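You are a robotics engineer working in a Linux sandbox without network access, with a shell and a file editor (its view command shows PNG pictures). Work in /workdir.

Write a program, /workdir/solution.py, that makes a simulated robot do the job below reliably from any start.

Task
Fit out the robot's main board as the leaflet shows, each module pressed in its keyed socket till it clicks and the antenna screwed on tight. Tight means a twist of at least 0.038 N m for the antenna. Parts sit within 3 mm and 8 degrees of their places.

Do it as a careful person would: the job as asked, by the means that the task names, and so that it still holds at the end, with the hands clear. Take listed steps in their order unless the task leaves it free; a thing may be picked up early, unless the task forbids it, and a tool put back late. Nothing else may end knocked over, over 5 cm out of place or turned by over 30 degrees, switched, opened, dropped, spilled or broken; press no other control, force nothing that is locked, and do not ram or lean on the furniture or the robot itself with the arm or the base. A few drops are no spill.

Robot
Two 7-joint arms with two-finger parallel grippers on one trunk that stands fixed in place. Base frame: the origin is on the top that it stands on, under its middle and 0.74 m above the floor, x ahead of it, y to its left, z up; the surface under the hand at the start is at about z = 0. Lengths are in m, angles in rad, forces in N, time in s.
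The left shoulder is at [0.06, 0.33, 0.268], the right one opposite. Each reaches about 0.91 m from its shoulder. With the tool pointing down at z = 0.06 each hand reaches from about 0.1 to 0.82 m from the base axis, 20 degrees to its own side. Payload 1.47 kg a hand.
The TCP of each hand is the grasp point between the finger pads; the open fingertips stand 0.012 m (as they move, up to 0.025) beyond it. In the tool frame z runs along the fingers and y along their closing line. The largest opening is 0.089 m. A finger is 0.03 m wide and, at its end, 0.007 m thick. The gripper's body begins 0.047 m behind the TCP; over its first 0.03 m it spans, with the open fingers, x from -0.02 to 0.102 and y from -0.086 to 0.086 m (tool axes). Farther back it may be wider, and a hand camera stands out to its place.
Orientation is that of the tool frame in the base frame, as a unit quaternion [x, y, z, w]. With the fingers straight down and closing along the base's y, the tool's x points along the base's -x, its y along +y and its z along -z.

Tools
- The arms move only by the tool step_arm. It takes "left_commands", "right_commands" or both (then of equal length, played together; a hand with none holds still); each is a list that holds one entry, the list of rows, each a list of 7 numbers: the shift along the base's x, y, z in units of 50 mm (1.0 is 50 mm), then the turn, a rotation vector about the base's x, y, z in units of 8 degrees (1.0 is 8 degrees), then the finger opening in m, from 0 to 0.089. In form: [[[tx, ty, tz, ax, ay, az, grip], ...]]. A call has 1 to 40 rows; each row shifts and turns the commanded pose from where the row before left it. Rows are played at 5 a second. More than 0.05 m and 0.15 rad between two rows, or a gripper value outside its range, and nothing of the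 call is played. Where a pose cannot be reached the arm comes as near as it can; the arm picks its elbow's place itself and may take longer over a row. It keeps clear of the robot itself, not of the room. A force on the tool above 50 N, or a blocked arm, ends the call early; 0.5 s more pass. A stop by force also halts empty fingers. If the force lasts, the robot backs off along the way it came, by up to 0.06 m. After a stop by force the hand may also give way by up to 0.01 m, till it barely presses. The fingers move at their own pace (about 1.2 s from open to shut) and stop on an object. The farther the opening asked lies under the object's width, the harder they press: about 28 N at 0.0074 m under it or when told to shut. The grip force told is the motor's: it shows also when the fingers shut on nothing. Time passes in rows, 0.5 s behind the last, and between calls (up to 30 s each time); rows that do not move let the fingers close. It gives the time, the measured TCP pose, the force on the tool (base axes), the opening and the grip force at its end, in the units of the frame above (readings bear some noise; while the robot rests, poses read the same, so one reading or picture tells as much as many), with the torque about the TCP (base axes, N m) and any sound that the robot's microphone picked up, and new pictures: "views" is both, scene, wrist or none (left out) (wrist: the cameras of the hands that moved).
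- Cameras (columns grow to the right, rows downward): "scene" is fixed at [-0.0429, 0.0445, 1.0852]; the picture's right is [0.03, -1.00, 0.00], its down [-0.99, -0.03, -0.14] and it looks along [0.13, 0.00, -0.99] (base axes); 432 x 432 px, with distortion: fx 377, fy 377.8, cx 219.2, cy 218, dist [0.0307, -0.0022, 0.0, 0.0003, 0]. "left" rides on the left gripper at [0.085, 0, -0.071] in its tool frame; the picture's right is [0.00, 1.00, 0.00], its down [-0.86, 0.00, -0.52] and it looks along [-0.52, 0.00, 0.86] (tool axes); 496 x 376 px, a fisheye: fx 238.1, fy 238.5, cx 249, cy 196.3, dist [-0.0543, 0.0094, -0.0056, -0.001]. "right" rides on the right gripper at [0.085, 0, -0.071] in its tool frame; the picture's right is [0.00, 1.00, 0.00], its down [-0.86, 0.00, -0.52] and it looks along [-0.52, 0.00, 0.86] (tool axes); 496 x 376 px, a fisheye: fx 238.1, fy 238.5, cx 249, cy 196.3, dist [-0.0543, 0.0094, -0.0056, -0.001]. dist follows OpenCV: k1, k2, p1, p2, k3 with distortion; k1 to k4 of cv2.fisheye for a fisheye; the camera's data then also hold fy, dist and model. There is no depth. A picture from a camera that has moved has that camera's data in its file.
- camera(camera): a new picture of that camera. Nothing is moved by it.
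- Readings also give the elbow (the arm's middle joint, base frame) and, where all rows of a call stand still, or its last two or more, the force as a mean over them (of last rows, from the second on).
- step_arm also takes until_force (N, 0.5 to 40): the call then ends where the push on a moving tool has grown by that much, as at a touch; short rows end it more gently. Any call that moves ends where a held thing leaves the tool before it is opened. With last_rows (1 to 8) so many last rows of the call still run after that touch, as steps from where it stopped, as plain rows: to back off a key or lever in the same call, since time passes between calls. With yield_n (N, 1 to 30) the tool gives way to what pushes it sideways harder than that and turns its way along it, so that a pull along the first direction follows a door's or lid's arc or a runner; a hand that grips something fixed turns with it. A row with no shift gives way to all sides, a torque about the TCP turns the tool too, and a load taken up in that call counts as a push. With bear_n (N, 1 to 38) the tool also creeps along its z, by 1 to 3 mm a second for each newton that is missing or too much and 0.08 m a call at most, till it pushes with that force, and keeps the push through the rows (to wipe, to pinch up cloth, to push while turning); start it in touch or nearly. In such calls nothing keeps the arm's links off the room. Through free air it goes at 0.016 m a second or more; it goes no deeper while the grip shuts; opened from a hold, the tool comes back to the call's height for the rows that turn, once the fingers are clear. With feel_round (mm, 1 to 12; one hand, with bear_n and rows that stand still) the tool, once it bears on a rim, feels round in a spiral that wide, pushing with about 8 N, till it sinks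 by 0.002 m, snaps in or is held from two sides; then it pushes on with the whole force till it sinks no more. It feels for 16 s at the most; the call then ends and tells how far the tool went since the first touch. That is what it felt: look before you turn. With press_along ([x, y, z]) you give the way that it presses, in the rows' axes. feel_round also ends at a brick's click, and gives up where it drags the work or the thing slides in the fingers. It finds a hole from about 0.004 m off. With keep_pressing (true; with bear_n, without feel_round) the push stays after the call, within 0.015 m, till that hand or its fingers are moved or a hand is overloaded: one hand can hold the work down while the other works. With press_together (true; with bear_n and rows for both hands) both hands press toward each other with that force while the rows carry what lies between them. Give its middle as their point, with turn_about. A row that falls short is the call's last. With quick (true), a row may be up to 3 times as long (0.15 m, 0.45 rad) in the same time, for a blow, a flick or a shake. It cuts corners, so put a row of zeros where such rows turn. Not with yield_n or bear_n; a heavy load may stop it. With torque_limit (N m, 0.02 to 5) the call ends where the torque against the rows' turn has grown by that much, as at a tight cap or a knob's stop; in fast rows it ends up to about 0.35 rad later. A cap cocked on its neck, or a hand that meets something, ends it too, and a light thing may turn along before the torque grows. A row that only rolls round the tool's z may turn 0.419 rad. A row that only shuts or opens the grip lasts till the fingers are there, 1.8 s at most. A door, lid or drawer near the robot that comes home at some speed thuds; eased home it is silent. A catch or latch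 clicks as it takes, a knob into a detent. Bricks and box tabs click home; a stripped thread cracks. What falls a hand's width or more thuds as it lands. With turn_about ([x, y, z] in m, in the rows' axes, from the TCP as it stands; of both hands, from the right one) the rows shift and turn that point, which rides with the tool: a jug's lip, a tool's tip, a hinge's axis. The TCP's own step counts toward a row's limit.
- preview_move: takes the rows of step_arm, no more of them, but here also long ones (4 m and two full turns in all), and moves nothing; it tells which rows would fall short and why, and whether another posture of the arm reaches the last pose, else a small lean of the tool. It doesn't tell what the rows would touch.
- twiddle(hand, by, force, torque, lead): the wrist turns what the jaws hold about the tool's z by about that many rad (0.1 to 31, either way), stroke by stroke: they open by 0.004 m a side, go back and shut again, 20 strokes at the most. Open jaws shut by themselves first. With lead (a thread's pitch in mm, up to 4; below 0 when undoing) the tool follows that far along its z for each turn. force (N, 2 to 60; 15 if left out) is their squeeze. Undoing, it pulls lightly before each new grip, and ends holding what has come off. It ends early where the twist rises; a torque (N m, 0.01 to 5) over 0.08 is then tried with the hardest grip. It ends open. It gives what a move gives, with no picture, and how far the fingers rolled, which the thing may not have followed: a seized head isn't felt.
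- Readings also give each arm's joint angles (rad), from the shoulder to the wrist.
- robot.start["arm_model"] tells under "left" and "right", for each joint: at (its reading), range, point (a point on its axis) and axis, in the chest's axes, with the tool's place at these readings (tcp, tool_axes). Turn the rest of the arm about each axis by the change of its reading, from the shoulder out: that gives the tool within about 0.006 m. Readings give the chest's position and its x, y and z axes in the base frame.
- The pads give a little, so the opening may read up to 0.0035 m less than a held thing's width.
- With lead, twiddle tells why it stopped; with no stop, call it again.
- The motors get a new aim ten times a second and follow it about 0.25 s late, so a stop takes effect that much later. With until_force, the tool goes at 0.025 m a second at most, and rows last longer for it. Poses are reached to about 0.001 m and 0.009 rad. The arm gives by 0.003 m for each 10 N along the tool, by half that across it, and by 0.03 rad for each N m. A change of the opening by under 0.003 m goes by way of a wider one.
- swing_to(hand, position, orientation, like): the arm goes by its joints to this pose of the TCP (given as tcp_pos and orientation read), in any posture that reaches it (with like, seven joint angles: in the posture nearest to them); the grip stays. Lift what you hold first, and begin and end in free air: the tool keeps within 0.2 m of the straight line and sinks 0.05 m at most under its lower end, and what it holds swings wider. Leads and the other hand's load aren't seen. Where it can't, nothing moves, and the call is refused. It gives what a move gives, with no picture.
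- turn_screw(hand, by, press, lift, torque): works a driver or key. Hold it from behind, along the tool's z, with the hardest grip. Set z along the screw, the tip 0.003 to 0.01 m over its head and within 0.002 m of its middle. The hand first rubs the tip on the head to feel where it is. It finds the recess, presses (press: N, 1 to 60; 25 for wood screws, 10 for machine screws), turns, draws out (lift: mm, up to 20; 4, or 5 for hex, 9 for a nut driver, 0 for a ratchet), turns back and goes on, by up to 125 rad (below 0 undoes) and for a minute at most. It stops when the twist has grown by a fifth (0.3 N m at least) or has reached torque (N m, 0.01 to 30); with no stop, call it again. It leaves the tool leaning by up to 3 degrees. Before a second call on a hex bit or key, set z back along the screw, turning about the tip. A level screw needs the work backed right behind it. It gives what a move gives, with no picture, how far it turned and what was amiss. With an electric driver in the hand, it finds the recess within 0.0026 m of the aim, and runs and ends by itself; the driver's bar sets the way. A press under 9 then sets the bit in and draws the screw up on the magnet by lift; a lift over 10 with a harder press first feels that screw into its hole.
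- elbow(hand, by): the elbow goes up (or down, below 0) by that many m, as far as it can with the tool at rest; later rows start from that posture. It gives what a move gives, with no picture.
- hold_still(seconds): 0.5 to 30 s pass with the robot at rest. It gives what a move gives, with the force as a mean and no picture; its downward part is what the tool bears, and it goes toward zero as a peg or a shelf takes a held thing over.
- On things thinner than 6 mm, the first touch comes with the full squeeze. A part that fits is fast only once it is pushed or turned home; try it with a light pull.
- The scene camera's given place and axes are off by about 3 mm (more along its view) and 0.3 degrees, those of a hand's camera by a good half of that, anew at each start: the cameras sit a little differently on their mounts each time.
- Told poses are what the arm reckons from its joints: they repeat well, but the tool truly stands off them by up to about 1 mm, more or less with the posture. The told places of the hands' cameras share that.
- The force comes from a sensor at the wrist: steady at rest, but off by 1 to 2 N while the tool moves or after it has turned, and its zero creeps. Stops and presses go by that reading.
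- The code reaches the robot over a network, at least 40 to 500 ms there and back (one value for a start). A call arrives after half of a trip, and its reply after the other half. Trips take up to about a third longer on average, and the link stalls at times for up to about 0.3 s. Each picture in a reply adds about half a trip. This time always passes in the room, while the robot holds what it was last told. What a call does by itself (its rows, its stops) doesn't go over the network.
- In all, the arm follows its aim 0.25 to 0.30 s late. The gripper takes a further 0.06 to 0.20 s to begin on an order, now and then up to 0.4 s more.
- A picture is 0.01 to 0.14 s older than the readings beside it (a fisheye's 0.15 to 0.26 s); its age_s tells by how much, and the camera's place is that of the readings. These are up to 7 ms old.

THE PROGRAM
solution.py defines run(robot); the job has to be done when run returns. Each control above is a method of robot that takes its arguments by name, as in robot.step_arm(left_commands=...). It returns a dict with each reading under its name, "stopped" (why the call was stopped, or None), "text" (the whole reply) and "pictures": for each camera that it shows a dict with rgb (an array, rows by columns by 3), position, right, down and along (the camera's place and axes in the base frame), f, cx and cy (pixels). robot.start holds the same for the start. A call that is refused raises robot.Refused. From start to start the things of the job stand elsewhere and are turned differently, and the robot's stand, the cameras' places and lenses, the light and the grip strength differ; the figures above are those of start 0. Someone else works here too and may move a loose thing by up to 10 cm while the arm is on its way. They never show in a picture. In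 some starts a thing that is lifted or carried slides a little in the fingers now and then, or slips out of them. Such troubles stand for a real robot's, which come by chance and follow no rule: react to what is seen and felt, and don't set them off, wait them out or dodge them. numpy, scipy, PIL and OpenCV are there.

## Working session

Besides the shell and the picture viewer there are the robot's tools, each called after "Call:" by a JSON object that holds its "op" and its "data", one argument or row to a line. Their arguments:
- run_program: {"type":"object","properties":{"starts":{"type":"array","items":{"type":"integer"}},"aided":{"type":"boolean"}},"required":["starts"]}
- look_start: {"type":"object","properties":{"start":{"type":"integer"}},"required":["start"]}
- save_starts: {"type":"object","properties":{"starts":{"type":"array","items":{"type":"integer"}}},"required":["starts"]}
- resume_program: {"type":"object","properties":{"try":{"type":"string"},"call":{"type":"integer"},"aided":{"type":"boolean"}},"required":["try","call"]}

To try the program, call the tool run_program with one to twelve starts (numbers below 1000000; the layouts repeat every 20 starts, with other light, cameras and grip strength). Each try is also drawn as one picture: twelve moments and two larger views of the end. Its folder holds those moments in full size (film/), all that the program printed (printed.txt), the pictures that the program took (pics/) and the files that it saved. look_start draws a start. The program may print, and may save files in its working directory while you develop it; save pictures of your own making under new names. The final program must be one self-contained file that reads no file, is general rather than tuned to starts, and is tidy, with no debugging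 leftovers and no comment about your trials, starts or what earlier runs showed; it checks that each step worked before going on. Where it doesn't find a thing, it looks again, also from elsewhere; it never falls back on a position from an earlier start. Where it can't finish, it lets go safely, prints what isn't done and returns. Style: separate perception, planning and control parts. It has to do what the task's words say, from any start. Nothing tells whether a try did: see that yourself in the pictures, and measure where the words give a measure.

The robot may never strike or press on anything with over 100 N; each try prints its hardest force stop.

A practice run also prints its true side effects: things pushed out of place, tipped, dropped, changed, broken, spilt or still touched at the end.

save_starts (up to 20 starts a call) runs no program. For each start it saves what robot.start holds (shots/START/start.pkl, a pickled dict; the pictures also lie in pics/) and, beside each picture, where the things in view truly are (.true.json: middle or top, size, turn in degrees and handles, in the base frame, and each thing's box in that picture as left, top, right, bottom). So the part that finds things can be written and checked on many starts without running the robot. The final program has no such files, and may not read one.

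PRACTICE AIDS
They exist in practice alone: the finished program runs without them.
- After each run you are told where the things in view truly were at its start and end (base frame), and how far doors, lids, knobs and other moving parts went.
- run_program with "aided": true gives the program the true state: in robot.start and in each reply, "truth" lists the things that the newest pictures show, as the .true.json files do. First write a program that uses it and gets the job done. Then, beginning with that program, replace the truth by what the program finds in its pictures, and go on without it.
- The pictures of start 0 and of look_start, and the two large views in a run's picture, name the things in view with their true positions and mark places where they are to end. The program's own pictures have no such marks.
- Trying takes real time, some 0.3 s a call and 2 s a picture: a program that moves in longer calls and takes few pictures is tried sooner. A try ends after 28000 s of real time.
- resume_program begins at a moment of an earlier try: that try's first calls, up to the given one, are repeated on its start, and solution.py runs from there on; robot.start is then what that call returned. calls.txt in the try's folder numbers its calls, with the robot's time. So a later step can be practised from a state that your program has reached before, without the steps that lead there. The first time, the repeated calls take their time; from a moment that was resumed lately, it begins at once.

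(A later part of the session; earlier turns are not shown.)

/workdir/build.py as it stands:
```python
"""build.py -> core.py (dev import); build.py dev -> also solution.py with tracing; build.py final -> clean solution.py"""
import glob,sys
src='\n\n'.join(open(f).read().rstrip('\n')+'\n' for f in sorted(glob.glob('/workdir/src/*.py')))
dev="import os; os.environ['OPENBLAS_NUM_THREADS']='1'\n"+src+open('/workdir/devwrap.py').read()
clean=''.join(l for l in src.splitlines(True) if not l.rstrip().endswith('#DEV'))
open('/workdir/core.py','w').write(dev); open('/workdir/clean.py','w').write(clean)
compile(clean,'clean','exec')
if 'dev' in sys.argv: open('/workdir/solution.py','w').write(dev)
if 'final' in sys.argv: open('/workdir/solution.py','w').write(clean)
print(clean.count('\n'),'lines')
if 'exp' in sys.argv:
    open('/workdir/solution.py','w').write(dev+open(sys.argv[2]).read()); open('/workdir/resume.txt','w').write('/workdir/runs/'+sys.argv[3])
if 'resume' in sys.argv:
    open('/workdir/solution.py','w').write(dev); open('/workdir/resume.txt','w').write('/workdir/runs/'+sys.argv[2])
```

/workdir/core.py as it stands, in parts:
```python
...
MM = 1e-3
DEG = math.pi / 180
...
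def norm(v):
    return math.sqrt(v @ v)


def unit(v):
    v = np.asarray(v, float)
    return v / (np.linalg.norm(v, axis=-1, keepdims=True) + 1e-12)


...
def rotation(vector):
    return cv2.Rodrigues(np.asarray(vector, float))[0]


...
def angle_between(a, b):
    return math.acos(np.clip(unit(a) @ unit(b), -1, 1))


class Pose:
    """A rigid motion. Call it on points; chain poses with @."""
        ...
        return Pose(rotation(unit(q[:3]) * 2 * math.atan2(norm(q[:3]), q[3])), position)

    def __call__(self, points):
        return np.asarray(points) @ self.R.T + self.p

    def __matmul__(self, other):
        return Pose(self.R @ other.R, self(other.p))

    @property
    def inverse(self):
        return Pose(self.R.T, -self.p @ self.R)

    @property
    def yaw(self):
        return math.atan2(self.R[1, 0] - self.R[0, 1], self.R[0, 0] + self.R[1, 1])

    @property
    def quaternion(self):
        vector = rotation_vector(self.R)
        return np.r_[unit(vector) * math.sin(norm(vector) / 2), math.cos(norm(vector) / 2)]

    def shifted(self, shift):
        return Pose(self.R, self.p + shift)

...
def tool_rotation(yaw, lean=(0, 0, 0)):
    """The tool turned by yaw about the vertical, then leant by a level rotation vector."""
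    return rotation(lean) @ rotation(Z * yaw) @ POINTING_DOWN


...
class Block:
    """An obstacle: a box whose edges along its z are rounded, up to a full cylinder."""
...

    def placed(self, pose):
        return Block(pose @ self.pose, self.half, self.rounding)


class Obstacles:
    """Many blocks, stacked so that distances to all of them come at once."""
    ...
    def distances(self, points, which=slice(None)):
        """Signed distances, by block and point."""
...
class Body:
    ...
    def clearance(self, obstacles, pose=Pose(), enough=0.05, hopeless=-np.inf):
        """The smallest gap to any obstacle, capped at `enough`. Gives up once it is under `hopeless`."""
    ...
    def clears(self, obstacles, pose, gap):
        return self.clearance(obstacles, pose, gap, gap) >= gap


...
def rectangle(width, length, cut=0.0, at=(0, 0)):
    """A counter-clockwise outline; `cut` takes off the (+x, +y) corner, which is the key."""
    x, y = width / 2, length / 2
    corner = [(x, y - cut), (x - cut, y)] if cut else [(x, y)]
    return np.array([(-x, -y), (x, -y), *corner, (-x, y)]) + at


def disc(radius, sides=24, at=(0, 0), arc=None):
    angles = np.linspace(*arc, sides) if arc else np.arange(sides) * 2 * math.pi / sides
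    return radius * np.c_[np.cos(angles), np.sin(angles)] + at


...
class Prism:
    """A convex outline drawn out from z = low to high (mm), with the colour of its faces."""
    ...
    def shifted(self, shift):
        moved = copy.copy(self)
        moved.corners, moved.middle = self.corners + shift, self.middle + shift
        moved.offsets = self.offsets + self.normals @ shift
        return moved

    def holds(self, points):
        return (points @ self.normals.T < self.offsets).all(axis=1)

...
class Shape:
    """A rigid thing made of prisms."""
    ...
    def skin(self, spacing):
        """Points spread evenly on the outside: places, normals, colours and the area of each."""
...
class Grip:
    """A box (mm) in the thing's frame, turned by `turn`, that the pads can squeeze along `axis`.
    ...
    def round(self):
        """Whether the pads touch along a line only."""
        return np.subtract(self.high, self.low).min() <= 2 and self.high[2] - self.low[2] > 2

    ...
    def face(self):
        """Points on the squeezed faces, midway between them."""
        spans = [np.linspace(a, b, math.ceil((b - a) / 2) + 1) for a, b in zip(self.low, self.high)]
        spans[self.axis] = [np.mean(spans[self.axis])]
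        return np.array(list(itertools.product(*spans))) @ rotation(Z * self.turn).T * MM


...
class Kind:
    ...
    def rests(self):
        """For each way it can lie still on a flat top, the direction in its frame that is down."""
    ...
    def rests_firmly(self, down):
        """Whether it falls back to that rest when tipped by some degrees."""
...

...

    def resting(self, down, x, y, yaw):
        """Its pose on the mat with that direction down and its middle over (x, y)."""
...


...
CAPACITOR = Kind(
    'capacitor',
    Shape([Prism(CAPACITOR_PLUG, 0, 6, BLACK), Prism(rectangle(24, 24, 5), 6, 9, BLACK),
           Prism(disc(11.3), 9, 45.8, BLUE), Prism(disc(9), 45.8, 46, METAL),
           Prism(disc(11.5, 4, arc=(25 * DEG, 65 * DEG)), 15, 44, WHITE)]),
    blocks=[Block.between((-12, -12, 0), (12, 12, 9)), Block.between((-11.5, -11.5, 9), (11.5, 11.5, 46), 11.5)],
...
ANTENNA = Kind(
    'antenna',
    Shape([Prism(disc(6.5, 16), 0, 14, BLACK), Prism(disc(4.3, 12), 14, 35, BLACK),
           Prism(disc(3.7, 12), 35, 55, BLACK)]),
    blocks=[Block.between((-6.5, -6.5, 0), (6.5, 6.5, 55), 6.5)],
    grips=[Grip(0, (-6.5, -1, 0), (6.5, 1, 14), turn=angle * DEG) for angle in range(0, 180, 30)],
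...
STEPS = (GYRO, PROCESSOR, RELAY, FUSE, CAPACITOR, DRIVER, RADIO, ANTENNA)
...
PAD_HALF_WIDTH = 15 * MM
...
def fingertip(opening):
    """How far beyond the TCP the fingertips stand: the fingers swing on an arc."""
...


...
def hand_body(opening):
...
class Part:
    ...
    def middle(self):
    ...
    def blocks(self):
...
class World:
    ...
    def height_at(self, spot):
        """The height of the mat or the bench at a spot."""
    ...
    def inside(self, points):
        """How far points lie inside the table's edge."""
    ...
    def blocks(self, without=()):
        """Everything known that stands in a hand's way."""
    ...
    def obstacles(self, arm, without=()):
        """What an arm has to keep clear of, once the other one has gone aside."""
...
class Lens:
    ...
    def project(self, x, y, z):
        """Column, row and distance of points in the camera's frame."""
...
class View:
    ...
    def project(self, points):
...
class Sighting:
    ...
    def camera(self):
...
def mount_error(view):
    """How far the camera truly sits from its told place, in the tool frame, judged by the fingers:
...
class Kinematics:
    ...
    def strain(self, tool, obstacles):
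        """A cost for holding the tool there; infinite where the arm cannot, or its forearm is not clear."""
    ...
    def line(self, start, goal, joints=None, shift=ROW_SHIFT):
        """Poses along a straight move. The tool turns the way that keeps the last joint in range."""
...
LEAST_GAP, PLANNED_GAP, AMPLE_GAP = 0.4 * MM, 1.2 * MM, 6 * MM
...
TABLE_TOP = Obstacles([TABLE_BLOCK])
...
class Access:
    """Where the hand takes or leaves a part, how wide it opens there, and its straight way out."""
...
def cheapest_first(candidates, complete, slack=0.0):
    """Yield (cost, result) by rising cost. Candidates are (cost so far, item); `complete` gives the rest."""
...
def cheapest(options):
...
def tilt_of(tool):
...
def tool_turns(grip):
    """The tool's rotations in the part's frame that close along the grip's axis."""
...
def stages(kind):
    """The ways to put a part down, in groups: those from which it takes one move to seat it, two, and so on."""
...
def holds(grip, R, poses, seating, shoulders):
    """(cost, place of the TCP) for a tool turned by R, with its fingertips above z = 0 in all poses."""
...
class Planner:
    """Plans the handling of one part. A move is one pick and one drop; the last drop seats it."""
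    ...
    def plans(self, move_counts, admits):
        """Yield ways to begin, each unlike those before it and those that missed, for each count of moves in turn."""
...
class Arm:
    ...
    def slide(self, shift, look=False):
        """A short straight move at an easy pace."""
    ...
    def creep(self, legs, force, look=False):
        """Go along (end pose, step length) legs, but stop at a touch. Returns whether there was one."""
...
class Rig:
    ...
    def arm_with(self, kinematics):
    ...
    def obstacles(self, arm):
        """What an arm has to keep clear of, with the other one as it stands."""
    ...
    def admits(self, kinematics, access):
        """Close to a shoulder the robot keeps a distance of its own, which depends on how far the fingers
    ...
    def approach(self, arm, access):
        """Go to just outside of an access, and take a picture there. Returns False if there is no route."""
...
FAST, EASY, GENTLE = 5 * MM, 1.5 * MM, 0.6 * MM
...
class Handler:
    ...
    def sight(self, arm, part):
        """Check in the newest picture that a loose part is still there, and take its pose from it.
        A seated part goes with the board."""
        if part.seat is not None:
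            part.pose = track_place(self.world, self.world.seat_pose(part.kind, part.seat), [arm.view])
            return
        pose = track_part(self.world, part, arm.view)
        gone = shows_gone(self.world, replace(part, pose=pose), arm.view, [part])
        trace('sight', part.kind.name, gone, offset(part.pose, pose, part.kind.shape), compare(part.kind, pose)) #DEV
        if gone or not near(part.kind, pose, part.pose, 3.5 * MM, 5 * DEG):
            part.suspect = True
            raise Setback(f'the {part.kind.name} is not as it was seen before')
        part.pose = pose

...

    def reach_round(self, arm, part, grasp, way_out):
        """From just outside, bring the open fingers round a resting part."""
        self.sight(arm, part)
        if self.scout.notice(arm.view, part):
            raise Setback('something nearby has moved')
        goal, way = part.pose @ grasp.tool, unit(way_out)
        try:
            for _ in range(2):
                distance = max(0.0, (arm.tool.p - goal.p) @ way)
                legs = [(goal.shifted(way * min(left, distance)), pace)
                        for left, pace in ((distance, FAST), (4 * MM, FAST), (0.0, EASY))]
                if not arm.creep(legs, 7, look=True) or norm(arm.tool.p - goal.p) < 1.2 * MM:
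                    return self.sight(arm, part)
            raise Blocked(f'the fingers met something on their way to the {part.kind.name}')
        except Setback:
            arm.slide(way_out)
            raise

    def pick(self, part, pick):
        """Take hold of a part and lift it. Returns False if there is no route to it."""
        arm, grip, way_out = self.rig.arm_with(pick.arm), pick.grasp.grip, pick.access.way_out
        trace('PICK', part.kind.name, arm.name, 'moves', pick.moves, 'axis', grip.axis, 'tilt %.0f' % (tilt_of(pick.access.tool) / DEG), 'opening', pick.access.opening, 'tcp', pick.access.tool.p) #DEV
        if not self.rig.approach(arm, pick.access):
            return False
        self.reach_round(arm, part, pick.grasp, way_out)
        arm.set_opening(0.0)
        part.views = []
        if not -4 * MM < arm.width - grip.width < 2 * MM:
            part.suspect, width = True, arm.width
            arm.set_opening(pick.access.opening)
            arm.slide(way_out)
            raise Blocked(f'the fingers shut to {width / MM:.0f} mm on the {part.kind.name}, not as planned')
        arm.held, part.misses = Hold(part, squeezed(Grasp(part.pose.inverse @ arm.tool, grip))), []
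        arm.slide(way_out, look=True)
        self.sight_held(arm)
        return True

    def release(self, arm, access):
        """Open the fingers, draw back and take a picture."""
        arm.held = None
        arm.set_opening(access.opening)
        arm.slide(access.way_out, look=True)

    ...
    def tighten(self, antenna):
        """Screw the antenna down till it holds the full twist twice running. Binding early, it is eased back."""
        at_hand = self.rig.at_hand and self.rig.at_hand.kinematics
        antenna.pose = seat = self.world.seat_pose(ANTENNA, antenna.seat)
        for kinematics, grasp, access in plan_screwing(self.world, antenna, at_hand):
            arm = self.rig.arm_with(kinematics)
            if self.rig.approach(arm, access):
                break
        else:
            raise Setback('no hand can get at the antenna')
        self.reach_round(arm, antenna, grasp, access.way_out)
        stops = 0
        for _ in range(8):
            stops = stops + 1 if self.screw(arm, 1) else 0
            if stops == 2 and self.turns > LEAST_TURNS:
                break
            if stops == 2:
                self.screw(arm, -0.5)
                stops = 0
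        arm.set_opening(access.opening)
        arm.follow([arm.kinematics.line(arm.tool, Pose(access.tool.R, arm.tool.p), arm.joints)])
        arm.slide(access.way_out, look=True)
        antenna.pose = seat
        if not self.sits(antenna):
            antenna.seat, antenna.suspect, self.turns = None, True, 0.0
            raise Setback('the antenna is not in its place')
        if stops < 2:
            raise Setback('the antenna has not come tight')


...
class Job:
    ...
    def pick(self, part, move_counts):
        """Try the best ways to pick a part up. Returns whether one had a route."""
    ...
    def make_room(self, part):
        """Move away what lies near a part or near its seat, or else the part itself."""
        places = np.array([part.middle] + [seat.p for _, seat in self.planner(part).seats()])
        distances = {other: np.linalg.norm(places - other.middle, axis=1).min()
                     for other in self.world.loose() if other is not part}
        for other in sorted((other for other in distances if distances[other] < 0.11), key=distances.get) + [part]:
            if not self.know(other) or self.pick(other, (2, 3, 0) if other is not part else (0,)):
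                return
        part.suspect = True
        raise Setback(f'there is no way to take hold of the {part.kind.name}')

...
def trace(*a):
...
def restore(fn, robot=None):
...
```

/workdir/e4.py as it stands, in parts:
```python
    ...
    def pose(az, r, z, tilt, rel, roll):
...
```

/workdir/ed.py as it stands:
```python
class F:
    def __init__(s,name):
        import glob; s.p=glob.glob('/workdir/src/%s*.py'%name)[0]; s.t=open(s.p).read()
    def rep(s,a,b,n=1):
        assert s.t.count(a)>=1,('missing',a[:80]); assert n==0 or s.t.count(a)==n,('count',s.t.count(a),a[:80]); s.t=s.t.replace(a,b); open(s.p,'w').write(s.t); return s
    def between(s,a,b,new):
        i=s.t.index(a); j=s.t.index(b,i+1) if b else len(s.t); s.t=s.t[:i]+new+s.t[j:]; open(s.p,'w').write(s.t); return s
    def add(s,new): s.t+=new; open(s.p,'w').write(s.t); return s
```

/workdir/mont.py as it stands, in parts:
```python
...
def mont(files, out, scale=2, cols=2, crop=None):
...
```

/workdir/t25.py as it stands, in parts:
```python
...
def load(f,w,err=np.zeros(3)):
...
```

```bash
cd /workdir && cat > src/57_push_planning.py <<'EOF'
# ======================================================================================
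# Planning: pushing a part out of a place where the fingers cannot get round it
# ======================================================================================

SHUT, AMPLE_ROOM = 1 * MM, 30 * MM
SHUT_FINGERS = Obstacles([Block.between((-13, -7, -35), (13, 7, -2.5)).placed(Pose(p=Z * fingertip(SHUT)))])


@dataclass(eq=False)
class Push:
    """The shut fingers come down behind a part and go `stroke` ahead, which moves the part by `shift`."""
    arm: Kinematics
    access: Access
    stroke: np.ndarray
    shift: np.ndarray


class PushPlanner:
    """Plans a straight push that leaves a part with more room round it."""

    def __init__(self, world, part):
        self.world, self.part = world, part
        self.skin = part.pose(part.kind.shape.skin(2 * MM)[0])
        self.floor, self.top = self.skin[:, 2].min(), self.skin[:, 2].max()
        self.others, self.own_blocks = Obstacles(world.blocks([part])), Obstacles(part.blocks)

    def shifts(self):
        """Yield (cost, shift) for the ways along which the part can slide to a roomier place."""
        part, body = self.part, self.part.kind.body
        walls = Obstacles(block for block in self.others.blocks if block.top > self.floor + 3 * MM)
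        room = body.clearance(walls, part.pose, AMPLE_ROOM)
        for heading in self.world.bench.yaw + np.arange(0, 360, 15) * DEG:
            best = room
            for shift in np.arange(5, 140, 5)[:, None] * MM * (rotation(Z * heading) @ X):
                gap = body.clearance(walls, part.pose.shifted(shift), AMPLE_ROOM)
                if gap < min(room, MM) - 1.5 * MM or self.world.inside(part.middle + shift) < 0.08:
                    break
                if gap > best + 4 * MM:
                    best = gap
                    yield norm(shift) / 0.1 + (AMPLE_ROOM - gap) / 0.01, shift

    def stances(self, way):
        """Yield (cost, tool pose) with the fingertips in the part's middle. Flat on, upright and low is best."""
        across, centre = np.cross(Z, way), self.part.pose(self.part.kind.centre_of_mass)
        tips = np.c_[rectangle(2 * PAD_HALF_WIDTH, SHUT + 14 * MM), [fingertip(SHUT)] * 4]
        for quarter, lean in itertools.product(range(4), (0 * way, way, -way, -across)):
            R = tool_rotation(math.atan2(way[1], way[0]) + quarter * math.pi / 2, lean * 20 * DEG)
            for aside, share in itertools.product((0, -4 * MM, 4 * MM), (0.0, 0.2, 0.4, 0.6)):
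                place = centre + aside * across - R[:, 2] * fingertip(SHUT)
                place[2] = self.floor + 2 * MM + share * (self.top - self.floor) - (tips @ R[2]).min()
                yield 0.8 * (quarter % 2 == 0) + 0.5 * norm(lean) + abs(aside) / 0.02 + share, Pose(R, place)

    def push_from(self, tool, shift):
        """Draw a stance back till the hand is clear of the part: (cost, Push)."""
        hand, way = hand_body(SHUT), unit(shift)
        if not hand.clears(self.others, tool, PLANNED_GAP):
            return math.inf, None
        poses = [tool.shifted(-way * back) for back in np.arange(0.07, -0.001, -0.002)]
        touch = next((pose for pose in poses if SHUT_FINGERS.distances(pose.inverse(self.skin)).min() < 0), None)
        start = next((pose for pose in poses[::-1] if hand.clears(self.own_blocks, pose, 2 * MM)), None)
        if not touch or not start:
            return math.inf, None
        access = Access(start, SHUT, Z * max(0.025, self.top - self.floor + 0.01))
        stroke = touch.p - start.p + shift
        path = [start.shifted(share * leg) for leg in (stroke, access.way_out) for share in np.linspace(0, 1, 12)]
        if not all(hand.clears(self.others, pose, PLANNED_GAP) for pose in path):
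            return math.inf, None
        strains = {arm: max(arm.strain(pose, self.world.obstacles(arm, [self.part])) for pose in path[::11])
                   for arm in self.world.arms}
        arm = min(strains, key=strains.get)
        return strains[arm], Push(arm, access, stroke, shift)

    def pushes(self):
        """Yield pushes, best first."""
        def complete(shift):
            return cheapest(cheapest_first(self.stances(unit(shift)), lambda tool: self.push_from(tool, shift), 0.5))

        yield from (push for _, push in cheapest_first(self.shifts(), complete, slack=0.5))
EOF
python3 - <<'EOF'
from ed import F
F('10').rep('''    def placed(self, pose):
        return Block(pose @ self.pose, self.half, self.rounding)
''','''    @property
    def top(self):
        return self.pose.p[2] + np.abs(self.pose.R[2]) @ self.half

    def placed(self, pose):
        return Block(pose @ self.pose, self.half, self.rounding)
''')
F('80').rep('''    def release(self, arm, access):''','''    def push_along(self, part, push):
        """Push a part with the shut fingers. Returns False if there is no route to it."""
        arm, access = self.rig.arm_with(push.arm), push.access
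        trace('PUSH', part.kind.name, arm.name, 'from', access.tool.p, 'tilt %.0f' % (tilt_of(access.tool) / DEG), 'stroke', push.stroke, 'shift', push.shift) #DEV
        if not (self.rig.admits(push.arm, access) and self.rig.approach(arm, access)):
            return False
        self.reach_round(arm, part, part.pose.inverse @ access.tool, access.way_out)
        end, way = arm.tool.shifted(push.stroke), unit(push.stroke)
        arm.creep([(end, FAST)], 7)
        part.pose = part.pose.shifted(way * max(0.0, (push.shift + arm.tool.p - end.p) @ way))
        part.views, part.doubt, part.suspect = [], 2 * MM, True
        arm.slide(-way * 4 * MM)
        arm.slide(access.way_out)
        return True

    def release(self, arm, access):''').rep('''    def reach_round(self, arm, part, grasp, way_out):
        """From just outside, bring the open fingers round a resting part."""''','''    def reach_in(self, arm, part, tool, way_out):
        """From just outside, bring the fingers to a pose in the frame of a resting part."""''').rep('goal, way = part.pose @ grasp.tool, unit(way_out)','goal, way = part.pose @ tool, unit(way_out)').rep('self.reach_round(arm, part, pick.grasp, way_out)','self.reach_in(arm, part, pick.grasp.tool, way_out)').rep('self.reach_round(arm, part, part.pose.inverse','self.reach_in(arm, part, part.pose.inverse').rep('self.reach_round(arm, antenna, grasp, access.way_out)','self.reach_in(arm, antenna, grasp.tool, access.way_out)')
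F('90').rep('''        """Move away what lies near a part or near its seat, or else the part itself."""''','''        """Move away what lies near a part or near its seat, or else the part itself, if need be by a push."""''').rep('''                return
        part.suspect = True
''','''                return
        if any(self.handler.push_along(part, push)
               for push in itertools.islice(PushPlanner(self.world, part).pushes(), 5)):
            return
        part.suspect = True
''')
EOF
python3 build.py; ls runs | tail -14; ls runs/044_start109/ck_* | tail -4; cat t23.py
```

```text
2936 lines
044_start114
044_start115
044_start116
044_start122
045_start140
045_start141
045_start142
045_start143
045_start144
045_start145
045_start146
045_start147
045_start148
045_start149
runs/044_start109/ck_0234.pkl
runs/044_start109/ck_0243.pkl
runs/044_start109/ck_0252.pkl
runs/044_start109/ck_0262.pkl
from core import *
import sys,glob
for a in sys.argv[1:]:
    r,n=a.split(':'); f=[f for f in sorted(glob.glob('runs/%s/ck_*'%r)) if int(f[-8:-4])<=int(n)][-1]
    job,_,T=restore(f); W=job.world; part=W.loose(job.step)[0]
    for k in W.arms: k.barred=[]
    for p in W.parts: p.misses=[]
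    def adm(k,a): return hand_body(a.opening).clearance(W.shoulders,a.tool)>0.005
    t=time.time()
    for pick in itertools.islice(Planner(W,part).plans((1,2,3,4),adm),5):
        a_=pick.access; tl=a_.tool; g=pick.grasp
        fg=Body(hand_body(a_.opening).groups[:12])
        print(f[5:],part.kind.name,'LR'[W.arms.index(pick.arm)],pick.moves,'axis',g.grip.axis,'tilt %.0f az %.0f'%(tilt_of(tl)/DEG,math.atan2(-tl.R[1,2],-tl.R[0,2])/DEG),tl.p,a_.opening,'berth %.0f'%(fg.clearance(W.shoulders,tl,.1)/MM),'t %.1f'%(time.time()-t))
    print('end t %.1f'%(time.time()-t))
```

```bash
cd /workdir && cat > t31.py <<'EOF'
from core import *
import sys,glob
seed=int(sys.argv[1]); kindname=sys.argv[2]; where=sys.argv[3]; N=int(sys.argv[4])
rng=np.random.default_rng(seed)
kind=next(k for k in STEPS if k.name.startswith(kindname))
f=sorted(glob.glob('runs/044_start109/ck_*'))[-1]
job,_,T=restore(f); W=job.world
for k in W.arms: k.barred=[]
W.parts=[p for p in W.parts if STEPS.index(p.kind)<=STEPS.index(kind)]
part=[p for p in W.parts if p.kind is kind][-1]; part.seat=None; part.misses=[]; part.doubt=.5*MM
adm=lambda k,a: True
others=Obstacles(W.blocks([part]))
def lay():
    while True:
        down=kind.rests[rng.integers(len(kind.rests))]
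        if kind is ANTENNA and down[2]<-.9: continue
        if not kind.rests_firmly(down) and kind not in (ANTENNA,CAPACITOR): continue
        if where=='edge': xy=np.array([rng.uniform(.1,.135)*rng.choice([-1,1]),rng.uniform(-.12,.12),0])
        elif where=='plate': xy=np.array([rng.uniform(-.1,.1),rng.uniform(-.1,.1),0])
        else: xy=np.array([rng.uniform(-.085,.085),rng.uniform(-.085,.085),0])
        p=W.bench(xy); z={'edge':0,'plate':.008,'board':rng.choice([.027,.033])}[where]
        pose=kind.resting(down,p[0],p[1],rng.uniform(0,6.3)).shifted(Z*(z+W.bench.p[2]*(z>0)))
        walls=Obstacles(b for b in others.blocks if b.top>z+3*MM)
        g=kind.body.clearance(walls,pose)
        if 0<g<(1.5*MM if where!='board' else 6*MM): return pose,xy
for i in range(N):
    part.pose,xy=lay(); t=time.time(); s='%s xy %s tilt %.0f: '%(kind.name,(xy[:2]/MM).round(),angle_between(part.pose.R[:,2],Z)/DEG)
    for rnd in range(3):
        pick=next(Planner(W,part).plans((1,2,3,4,0),adm),None)
        if pick: s+='PICK moves %d'%pick.moves; break
        t1=time.time(); push=next(PushPlanner(W,part).pushes(),None)
        if not push: s+='STUCK (%.0f s)'%(time.time()-t1); break
        s+='push %s tipz %.1f tilt %.0f (%.0f s) -> '%(((push.shift@W.bench.R)[:2]/MM).round(),push.access.tool(Z*fingertip(SHUT))[2]/MM,tilt_of(push.access.tool)/DEG,time.time()-t1)
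        pose=part.pose.shifted(push.shift); h=W.height_at(pose(kind.shape.middle)); part.pose=pose.shifted(Z*min(0,h-pose(kind.hull)[:,2].min())) if where!='board' or h<.02 else pose
    print(s,'t %.0f'%(time.time()-t),flush=True)
EOF
(timeout 500 python3 t31.py 1 antenna edge 8 > o1.txt 2>&1 & timeout 500 python3 t31.py 2 antenna board 8 > o2.txt 2>&1; wait); cat o1.txt o2.txt
```

```text
antenna xy [-122.   27.] tilt 94: push [ -0. 105.] tipz 7.5 tilt 0 (0 s) -> PICK moves 0 t 55
antenna xy [127.  65.] tilt 94: push [-0. 65.] tipz 7.5 tilt 0 (0 s) -> PICK moves 0 t 57
antenna xy [ 124. -114.] tilt 94: PICK moves 0 t 42
antenna xy [113. -31.] tilt 94: push [   0. -120.] tipz 7.2 tilt 20 (0 s) -> STUCK (0 s) t 25
antenna xy [128.  94.] tilt 94: push [25. 25.] tipz 10.2 tilt 0 (0 s) -> STUCK (0 s) t 27
antenna xy [-112.  118.] tilt 94: PICK moves 0 t 42
antenna xy [ 135. -106.] tilt 94: push [-13. -48.] tipz 12.6 tilt 20 (0 s) -> STUCK (0 s) t 29
antenna xy [ 104. -105.] tilt 94: PICK moves 0 t 41
antenna xy [ 29. -13.] tilt 94: STUCK (0 s) t 24
antenna xy [ 31. -18.] tilt 94: STUCK (0 s) t 22
antenna xy [ 79. -75.] tilt 94: PICK moves 0 t 38
antenna xy [ 46. -74.] tilt 180: PICK moves 0 t 41
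antenna xy [-84.  69.] tilt 94: PICK moves 0 t 39
antenna xy [ 65. -66.] tilt 94: PICK moves 0 t 56
antenna xy [-40. -83.] tilt 94: PICK moves 0 t 44
antenna xy [ -6. -45.] tilt 94: STUCK (0 s) t 22
```

```bash
cd /workdir && cat > t32.py <<'EOF'
from core import *
import glob
f=sorted(glob.glob('runs/044_start109/ck_*'))[-1]
job,_,T=restore(f); W=job.world
print(W.bench.p,W.bench.yaw/DEG,[(p.kind.name,p.seat) for p in W.parts],W.hazards)
print(ANTENNA.rests,[ANTENNA.rests_firmly(d) for d in ANTENNA.rests], stages(ANTENNA))
EOF
python3 t32.py | cut -c1-900; grep -l "PICK antenna.*moves 2" runs/*/trace.txt
```

```text
[0.3298 0.0507 0.0009] -89.90651944091317 [('antenna', 0), ('processor board', 0), ('relay', 0), ('fuse', 0), ('driver card', 3), ('radio module', 0), ('driver card', 0), ('fuse', 1), ('gyro module', 0), ('driver card', 1), ('driver card', 2), ('capacitor', 0), ('capacitor', 1)] []
[array([-0., -0., -1.]), array([-0.8297, -0.5544,  0.0653]), array([ 0.9786, -0.1947,  0.0668]), array([0.9786, 0.1947, 0.0668]), array([0.8297, 0.5544, 0.0653]), array([0.7053, 0.7053, 0.0712]), array([-0.5544,  0.8297,  0.0653]), array([-0.7053, -0.7053,  0.0712]), array([ 0.5544, -0.8297,  0.0653]), array([0.5544, 0.8297, 0.0653]), array([-0.9786,  0.1947,  0.0668]), array([-0.9786, -0.1947,  0.0668]), array([ 0.1947, -0.9786,  0.0668]), array([ 0.8297, -0.5544,  0.0653]), array([ 0.7053, -0.7053,  0.0712]), array([-0.8297,  0.5544,  0.0653]), array([-0.7053,  0.7053,  0.0712]), array([-0.1947, -0.9786,  0.0668]), array([-0.5544, -0.8297,  0.0653]), array([0.1947, 0.9786, 0.0668]), array([-0.1947,  0.9786,  0.0668]), array([-0.,  0.,  1.])] [True, True, True, True, True, False, True, True, True, True, True, True, True, True, False, True, False, True, True, True, True, False]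 [[array([
runs/033_start13/trace.txt
runs/038_start34/trace.txt
```

```bash
cd /workdir && cat > t32.py <<'EOF'
from core import *
import glob
f=sorted(glob.glob('runs/044_start109/ck_*'))[-1]
job,_,T=restore(f); W=job.world
part=W.parts[0]; part.seat=None; part.doubt=.5*MM
print([len(g) for g in stages(ANTENNA)])
for xy,yaw,r in (((.3,-.45),0,2),((.45,-.15),1,2),((.2,-.1),2,1),((.2,-.1),2,4)):
    part.pose=ANTENNA.resting(ANTENNA.rests[r],*xy,yaw)
    for m in (1,2,3,0):
        P=Planner(W,part); t=time.time(); pick=next(P.plans((m,),lambda k,a:True),None)
        print(xy,m,pick and '%.0f'%(tilt_of(pick.access.tool)/DEG),P.effort,'%.1f s'%(time.time()-t))
EOF
python3 t32.py; grep -h -A3 "PICK antenna.*moves 2" runs/033_start13/trace.txt runs/038_start34/trace.txt | cut -c1-170;  grep -h "DROP antenna\|put down" runs/038_start34/trace.txt | tail -4| cut -c1-170
```

```text
[1, 17]
(0.3, -0.45) 1 None 0 0.0 s
(0.3, -0.45) 2 None 340 0.1 s
(0.3, -0.45) 3 None 41288 17.2 s
(0.3, -0.45) 0 11 12008 4.3 s
(0.45, -0.15) 1 None 0 0.0 s
(0.45, -0.15) 2 None 340 0.2 s
(0.45, -0.15) 3 None 42448 23.6 s
(0.45, -0.15) 0 11 12108 6.2 s
(0.2, -0.1) 1 None 0 0.0 s
(0.2, -0.1) 2 None 300 0.2 s
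(0.2, -0.1) 3 None 40738 19.3 s
(0.2, -0.1) 0 4 11331 5.0 s
(0.2, -0.1) 1 None 0 0.0 s
(0.2, -0.1) 2 None 300 0.2 s
(0.2, -0.1) 3 None 41249 18.4 s
(0.2, -0.1) 0 4 10117 4.7 s
 281  529.3 PICK antenna right moves 2 axis 0 tilt 11 opening 0.027 tcp [ 0.2508 -0.3978  0.0413]
 283  544.2    . step_arm r 16  [ 249.3 -397.7  101.9] w 0.0262 PIC 
 283  544.2 go right [ 0.2509 -0.3978  0.1009] legs [13] twist 0.13
 283  544.2 sight antenna False (mm 0.3 0.2 0.0 deg -0.1 0.1 0.1) at 0.253 -0.398 0.038 tilt 1 TRUE-EST(-0.9 -0.8 0.0 tilt 0 yaw -161.5)
--
 491 1232.5 PICK antenna left moves 2 axis 0 tilt 0 opening 0.027 tcp [ 0.302  -0.1511  0.036 ]
 493 1254.4    . step_arm l 33  [ 302.9 -150.1   87.9] w 0.0269 PIC 
 493 1254.4 go left [ 0.302  -0.1511  0.089 ] legs [1 25 2] twist 0.66
 493 1254.4 sight antenna False (mm -0.3 0.1 7.7 deg 0.0 -0.1 -0.0) at 0.302 -0.151 0.036 tilt 0 TRUE-EST(0.4 1.9 1.8 tilt 0 yaw -105.9)
 315  771.7 put down at height 0.9 F [0.1, -0.1, 0.9] T [-0.02, -0.01, 0.0]
 352  867.8 put down at height 0.7 F [0.2, 0.2, 0.5] T [0.01, 0.01, 0.01]
 458 1145.6 put down at height 0.9 F [-0.4, 0.1, 0.8] T [-0.03, -0.01, -0.04]
 502 1282.1 DROP antenna seat 0 tilt 1 part tilt 0 [0.3408 0.1502 0.0669]
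```

```bash
cd /workdir && grep -n "ANTENNA" src/3*.py src/55*.py src/7*.py | cut -c1-190; sed -n '/^def fit_part/,/^def [a-z_]*(/p' src/34_finding.py src/32_fitting.py | head -70; python3 - <<'EOF'
import cv2
from mont import mont
a=cv2.imread('runs/045_start141/pics/589_right.png')[0:140,190:310]; b=cv2.imread('runs/045_start141/pics/591_right.png')[70:170,50:190]
import numpy as np
g=lambda im:(255*(im/255.)**0.55).astype('uint8')
mont([g(a),g(b)],'v/a.png',5,2)
EOF
```

```text
src/36_tracking.py:11:        angle_between(pose.R[:, 2], other.R[:, 2]) if kind is ANTENNA else pose.angle_to(other)) < turn
src/55_grasp_planning.py:170:        goals = ([Pose(p=-Z * (PLUG_LENGTH if self.kind is not ANTENNA else MM))] if moves == 1
src/55_grasp_planning.py:315:    grip, options = ANTENNA.grips[0], []
src/78_scout.py:37:                world.parts.append(Part(ANTENNA, world.bench @ Pose(p=ANTENNA_PIN)))
src/78_scout.py:110:            if part.lead > SURE_LEAD or part.kind is ANTENNA:
def fit_part(world, kind, spot, views, without=(), guess=None):
    """The best fit of a part near a spot, and its lead over the best fit that is turned otherwise."""
    sightings = sightings_of(world, kind, spot, views, without, USUAL_LIGHT)

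    def fitted(start):
        free = refine(kind.shape, start, sightings)
        pose = settled(world, kind, free, without)
        if pose.angle_to(free) > 2 * DEG:
            level = Belief(pose, (5 * MM, 5 * MM, 0.7 * MM), LEVEL['turn'])
            pose = settled(world, kind, refine(kind.shape, pose, sightings, level, spans=(4, 3, 2)), without)
        return Fit(pose, *evidence(kind.shape, pose, sightings))

    def climbed(seeds, size, **options):
        return search(kind.shape, round(kind.shape.reach / 4.2, 4), sightings, seeds, (size * 5 * MM,) * 3,
                      (size * 12 * DEG,) * 3, **options)

    lift = Z * world.height_at(spot)
    seeds = [kind.resting(down, *spot[:2], yaw * DEG).shifted(lift) for down in kind.rests for yaw in range(0, 360, 30)]
    fits = [fitted(pose) for pose in climbed(seeds, 1.0, keep=3) + ([guess] if guess else [])]
    best = max(fits, key=lambda fit: fit.gain)
    if best.quality > 1.5:
        fits += [fitted(climbed([best.pose @ turn], 0.4, keep=1, rounds=6)[0]) for turn in kind.lookalikes]
        best = max(fits, key=lambda fit: fit.gain)
    return best, best.gain - max([fit.gain for fit in fits if not kind.same_way(fit.pose, best.pose)] + [0])


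def views_of(spot, views, count, things=()):
```

View /workdir/v/a.png

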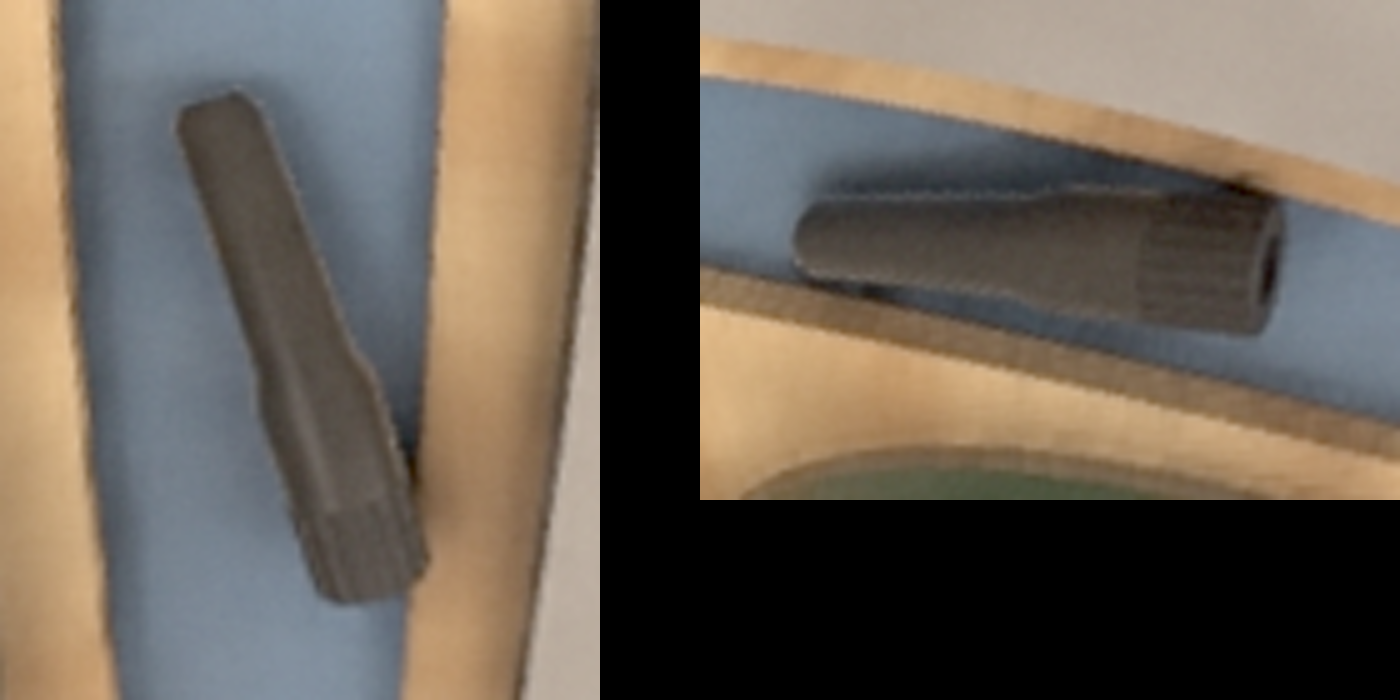

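```bash
cd /workdir && cat t25.py | head -30; sed -n '/^class View/,/^def /p' src/30_camera.py | grep -n "def \|self\.[a-z]* =" | head -30
```

```text
from core import *
import json,glob,pickle
def load(f,w,err=np.zeros(3)):
    d=json.load(open(f+'.json')); d['rgb']=cv2.imread(f+'.png')[...,::-1].copy(); return View(d,w,err)
def overlay(view,things,out,crop=None,s=3):
    im=cv2.resize(view.raw[...,::-1],None,fx=s,fy=s,interpolation=cv2.INTER_CUBIC); im=(255*(im/255.)**0.6).astype('uint8')
    for shape,pose,col in things:
        sg=Sighting(view,view.hand); pts=visible_edges(shape,pose,sg)[0]; c,r,_=view.project(pts)
        for a,b in zip(c,r): cv2.circle(im,(int((a+.5)*s),int((b+.5)*s)),1,col,-1)
    if crop: im=im[crop[1]*s:crop[3]*s,crop[0]*s:crop[2]*s]
    cv2.imwrite(out,im)
if __name__=='__main__':
    P='runs/041_start102/pics/'
    fs=sorted(glob.glob(P+'*_left.png'))[:7]
    errs=[mount_error(load(f[:-4],0.0888)) for f in fs]; err=np.median(errs,axis=0); print(np.array(errs)/MM)
    job=restore(sorted(glob.glob('runs/038_start22/ck_*'))[-1])[0]; W=job.world; print(W.bench.p,W.bench.yaw/DEG,len(W.parts))
    v=load(P+'510_left',0.0128,err)
    true=Pose.flat(0.23,0,-math.pi/2)
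    for d in ((0,0,0),(1.2,-.2,0),(-1,1,0),(1,-1,.5),(2,0,-.5)):
        W.bench=true.shifted(np.array(d)*MM)
        for p in W.parts:
            if p.seat is not None: p.pose=W.seat_pose(p.kind,p.seat)
        W.parts=[p for p in W.parts if p.kind is not ANTENNA]
        pl=track_place(W,W.seat_pose(ANTENNA,0),[v]); print(d,pl.p/MM)
    W.bench=true
    overlay(v,[(BENCH,true,(255,255,0)),(RADIO.shape,W.seat_pose(RADIO,0),(0,255,255))],'v/a.png',(120,20,400,260),4)
4:    def __init__(self, picture, opening, mount_error=np.zeros(3)):
7:        self.tool = told @ CAMERA_MOUNT.inverse
8:        self.camera = told.shifted(self.tool.R @ mount_error)
9:        self.opening = opening
10:        self.raw = picture['rgb']
11:        self.lens = lens_of(self.raw.shape[:2], (float(picture['f']), float(picture['fy'])),
15:    def rgb(self):
19:    def cells(self):
25:    def hand(self):
28:    def project(self, points):
32:def render(camera, rays, things):
```

```bash
cd /workdir && cat > t33.py <<'EOF'
from t25 import *
from scipy.ndimage import map_coordinates
P='runs/045_start141/pics/'
fs=sorted(glob.glob(P+'*_right.png'))[:4]
err=np.median([mount_error(load(f[:-4],0.0888)) for f in fs],axis=0)
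ims=[]
for n in ('589','591','593','595'):
    v=load(P+n+'_right',0.0128,err)
    c=np.array([0.356,-0.172,0.0058]); ax=np.array([math.cos(17*DEG),math.sin(17*DEG),0])
    eye=unit(v.camera.p-c); side=unit(np.cross(eye,ax))
    u,w=np.meshgrid(np.arange(-35,35,.1),np.arange(-10,10,.1))
    pts=c+(u.reshape(-1,1)*ax+w.reshape(-1,1)*side)*MM
    col,row,_=v.project(pts)
    im=np.dstack([map_coordinates(v.raw[...,k].astype(float),[row,col],order=3).reshape(u.shape) for k in (2,1,0)])
    im=(255*(im.clip(0,255)/255)**.55).astype('uint8').copy()
    for x in range(0,700,50): cv2.line(im,(x,0),(x,12),(0,0,255),1); cv2.line(im,(x,188),(x,200),(0,0,255),1)
    for y in range(0,200,10): cv2.line(im,(0,y),(8 if y%50 else 20,y),(0,0,255),1)
    ims.append(im)
    g=im.astype(float).sum(2)
    out=[]
    for x in range(90,620,30):
        d=np.gradient(cv2.GaussianBlur(g,(0,0),3)[:,x]); a=np.argmin(d[:95]); b=105+np.argmax(d[105:]); out.append('%.0f:%.1f'%(x/10-35,(b-a)/10))
    print(n,' '.join(out))
cv2.imwrite('v/a.png',cv2.resize(np.vstack(ims[:2]),None,fx=1.6,fy=1.6))
EOF
python3 t33.py
```

```text
589 -26:13.3 -23:13.6 -20:14.4 -17:13.9 -14:15.2 -11:16.2 -8:11.5 -5:10.4 -2:9.3 1:8.9 4:8.8 7:8.6 10:8.4 13:8.1 16:8.0 19:7.9 22:7.6 25:7.2
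591 -26:13.9 -23:14.4 -20:14.9 -17:15.2 -14:14.8 -11:14.7 -8:15.4 -5:15.4 -2:19.1 1:12.5 4:12.1 7:11.6 10:11.1 13:10.6 16:10.1 19:12.1 22:13.2 25:8.8
593 -26:13.3 -23:14.4 -20:14.1 -17:13.9 -14:15.0 -11:16.1 -8:11.5 -5:10.5 -2:9.1 1:8.8 4:9.0 7:8.6 10:8.3 13:8.3 16:8.0 19:7.9 22:7.6 25:7.3
595 -26:14.1 -23:14.8 -20:14.9 -17:15.3 -14:15.2 -11:15.5 -8:14.9 -5:15.6 -2:8.8 1:12.6 4:12.2 7:11.7 10:11.3 13:10.8 16:10.4 19:9.9 22:9.4 25:8.9
```

View /workdir/v/a.png

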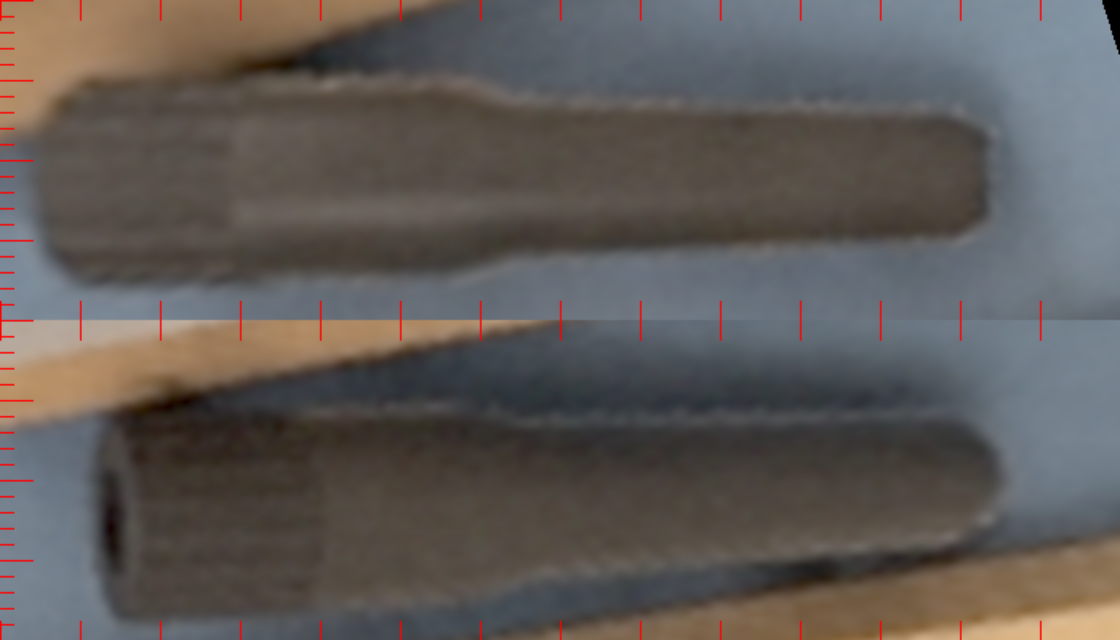

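```bash
cd /workdir && sed -n '/^def settled/,/^def [a-z_]*(/p' src/34_finding.py src/32_fitting.py | head -50; python3 - <<'EOF'
from ed import F
F('20').rep('''    Shape([Prism(disc(6.5, 16), 0, 14, BLACK), Prism(disc(4.3, 12), 14, 35, BLACK),
           Prism(disc(3.7, 12), 35, 55, BLACK)]),
    blocks=[Block.between((-6.5, -6.5, 0), (6.5, 6.5, 55), 6.5)],
    grips=[Grip(0, (-6.5, -1, 0), (6.5, 1, 14), turn=angle * DEG) for angle in range(0, 180, 30)],
''','''    Shape([Prism(disc(radius, 12, arc=(15 * DEG, 345 * DEG)), low, high, BLACK)
           for radius, low, high in ((6.6, 0, 12), (6.0, 12, 23), (4.7, 23, 39), (4.1, 39, 55))]),
    blocks=[Block.between((-6.5, -6.5, 0), (6.5, 6.5, 24), 6.5), Block.between((-5, -5, 24), (5, 5, 55), 5)],
    grips=[Grip(0, (-radius, -1, low), (radius, 1, high), turn=angle * DEG, seats=low == 0)
           for radius, low, high in ((6.5, 0, 14), (6, 12, 22), (4.4, 27, 50)) for angle in range(0, 180, 30)],
''')
EOF
python3 build.py; cat > t32.py <<'EOF'
from core import *
import glob
f=sorted(glob.glob('runs/044_start109/ck_*'))[-1]
job,_,T=restore(f); W=job.world
part=W.parts[0]; part.seat=None; part.doubt=.5*MM
print([len(g) for g in stages(ANTENNA)],len(ANTENNA.rests),ANTENNA.rests[1:4],ANTENNA.centre_of_mass)
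for xy,yaw,r in (((.3,-.45),0,2),((.45,-.15),1,2),((.2,-.1),2,1),((.2,-.1),4,4),((.3,-.2),5,4)):
    part.pose=ANTENNA.resting(ANTENNA.rests[r],*xy,yaw).shifted(Z*W.height_at(np.array(xy)))
    for m in (2,):
        P=Planner(W,part); t=time.time()
        for pick in itertools.islice(P.plans((m,),lambda k,a:True),3):
            g=pick.grasp; x,y,z=g.tool.inverse(g.grip.face).T; inward=np.minimum(PAD_HALF_WIDTH-abs(x),fingertip(g.grip.width)-z)
            print(xy,m,'tilt %.0f / %.0f'%(tilt_of(pick.access.tool)/DEG,tilt_of(g.tool)/DEG),g.grip.width,'bite %.1f'%(inward.max()/MM),'span',g.grip.face[inward>0,2].min(),g.grip.face[inward>0,2].max(),P.effort,'%.1f s'%(time.time()-t))
EOF
python3 t32.py
```

```text
def settled(world, kind, pose, without):
    """The pose, lowered or raised onto what bears it; on the open mat, also laid as it would rest."""
    points = pose(kind.body.groups[0][0])
    gaps = Obstacles(world.supports() + world.part_blocks(without)).distances(points).min(axis=1)
    down = min(kind.rests, key=lambda rest: pose.R[2] @ rest)
    if gaps[1:].min() > 2 * MM and angle_between(pose.R @ down, -Z) < 30 * DEG:
        pose = pose.turned(swing(pose.R @ down, -Z), pose(kind.shape.middle))
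        gaps = pose(kind.hull)[:, 2]
    return pose.shifted(-Z * (gaps.min() - np.clip(gaps.min(), -MM, MM)))


def sightings_of(world, kind, spot, views, without=(), light=ANY_LIGHT):
2937 lines
[1, 12] 14 [array([-0.8648,  0.4993,  0.0526]), array([-0.9986, -0.    ,  0.0526]), array([0.9986, 0.    , 0.0526])] [ 0.     -0.      0.0215]
(0.45, -0.15) 2 tilt 33 / 60 0.0088 bite 3.2 span 0.03275 0.042333333333333334 1668 1.3 s
(0.45, -0.15) 2 tilt 33 / 60 0.0088 bite 3.2 span 0.03275 0.042333333333333334 2373 2.1 s
```

```bash
cd /workdir && cat > t34.py <<'EOF'
from core import *
import core,glob
f=sorted(glob.glob('runs/044_start109/ck_*'))[-1]
job,_,T=restore(f); W=job.world
part=W.parts[0]; part.seat=None; part.doubt=.5*MM
pose=part.pose=ANTENNA.resting(ANTENNA.rests[2],.45,-.15,1); goal=ANTENNA.resting(-Z,0,0,0)
core.LEAST_BITE=2*MM
P=Planner(W,part)
for grip in ANTENNA.grips:
    for R in tool_turns(grip):
        tilts = np.arccos(np.clip([-pose.R[2] @ R[:, 2], -goal.R[2] @ R[:, 2]], -1, 1))/DEG
        if max(tilts)>66 or abs(pose.R[2]@grip.closing)>.1: continue
        H=list(holds(grip,R,(pose,goal),False,W.shoulders)); best=(0,)
        for c,place in H:
            tool=Pose(R,place); x,y,z=tool.inverse(grip.face).T; b=np.minimum(PAD_HALF_WIDTH-abs(x),fingertip(grip.width)-z).max()
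            g1=hand_body(grip.width).clearance(TABLE_TOP,pose@tool); g2=hand_body(grip.width).clearance(TABLE_TOP,goal@tool)
            if min(g1,g2)>1.2*MM: best=max(best,(round(b/MM,1),round(g1/MM,1),round(g2/MM,1)))
        print(grip.width,tilts.round(),'cam','up' if (pose.R@R)[2,0]>0 else 'down',len(H),best,['%.1f'%a.strain(pose@Pose(R,grip.face.mean(axis=0) - 0.025 * R[:, 2]),P.obstacles[a]) for a in W.arms])
EOF
python3 t34.py | grep -v "^0.013"
```

```text
0.012 [63. 30.] cam down 5 (0,) ['inf', '0.0']
0.012 [63. 30.] cam up 5 (3.5, 1.5, 4.1) ['inf', 'inf']
0.012 [58. 35.] cam down 3 (0,) ['inf', '0.0']
0.012 [58. 35.] cam up 3 (3.6, 1.6, 2.2) ['inf', 'inf']
0.012 [53. 40.] cam down 1 (0,) ['inf', '0.0']
0.012 [53. 40.] cam up 1 (2.6, 2.4, 1.3) ['inf', 'inf']
0.012 [48. 45.] cam down 0 (0,) ['0.8', '0.0']
0.012 [48. 45.] cam up 0 (0,) ['0.8', '0.6']
0.012 [43. 50.] cam down 0 (0,) ['0.6', '0.2']
0.012 [43. 50.] cam up 0 (0,) ['0.6', '0.4']
0.012 [38. 55.] cam down 0 (0,) ['0.4', '0.4']
0.012 [38. 55.] cam up 0 (0,) ['0.4', '0.4']
0.012 [33. 60.] cam down 0 (0,) ['0.3', '0.6']
0.012 [33. 60.] cam up 0 (0,) ['0.3', '0.6']
0.012 [28. 65.] cam down 0 (0,) ['0.1', '0.7']
0.012 [28. 65.] cam up 0 (0,) ['0.1', '0.7']
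0.0088 [63. 30.] cam down 13 (0,) ['inf', '0.0']
0.0088 [63. 30.] cam up 13 (3.7, 1.4, 14.5) ['inf', 'inf']
0.0088 [58. 35.] cam down 17 (0,) ['inf', '0.0']
0.0088 [58. 35.] cam up 17 (3.3, 1.4, 10.1) ['inf', 'inf']
0.0088 [53. 40.] cam down 15 (0,) ['inf', '0.0']
0.0088 [53. 40.] cam up 15 (3.3, 1.5, 13.2) ['inf', 'inf']
0.0088 [48. 45.] cam down 14 (0,) ['inf', '0.0']
0.0088 [48. 45.] cam up 14 (3.1, 1.6, 15.2) ['inf', '0.7']
0.0088 [43. 50.] cam down 12 (3.0, 1.4, 5.5) ['0.8', '0.1']
0.0088 [43. 50.] cam up 12 (2.9, 1.8, 3.8) ['0.8', '0.5']
0.0088 [38. 55.] cam down 11 (3.2, 1.9, 5.3) ['0.6', '0.3']
0.0088 [38. 55.] cam up 11 (0,) ['0.6', '0.3']
0.0088 [33. 60.] cam down 15 (3.5, 1.5, 4.5) ['0.4', '0.5']
0.0088 [33. 60.] cam up 15 (0,) ['0.4', '0.5']
0.0088 [28. 65.] cam down 14 (3.4, 1.3, 6.2) ['0.3', '0.7']
0.0088 [28. 65.] cam up 14 (0,) ['0.3', '0.7']
```

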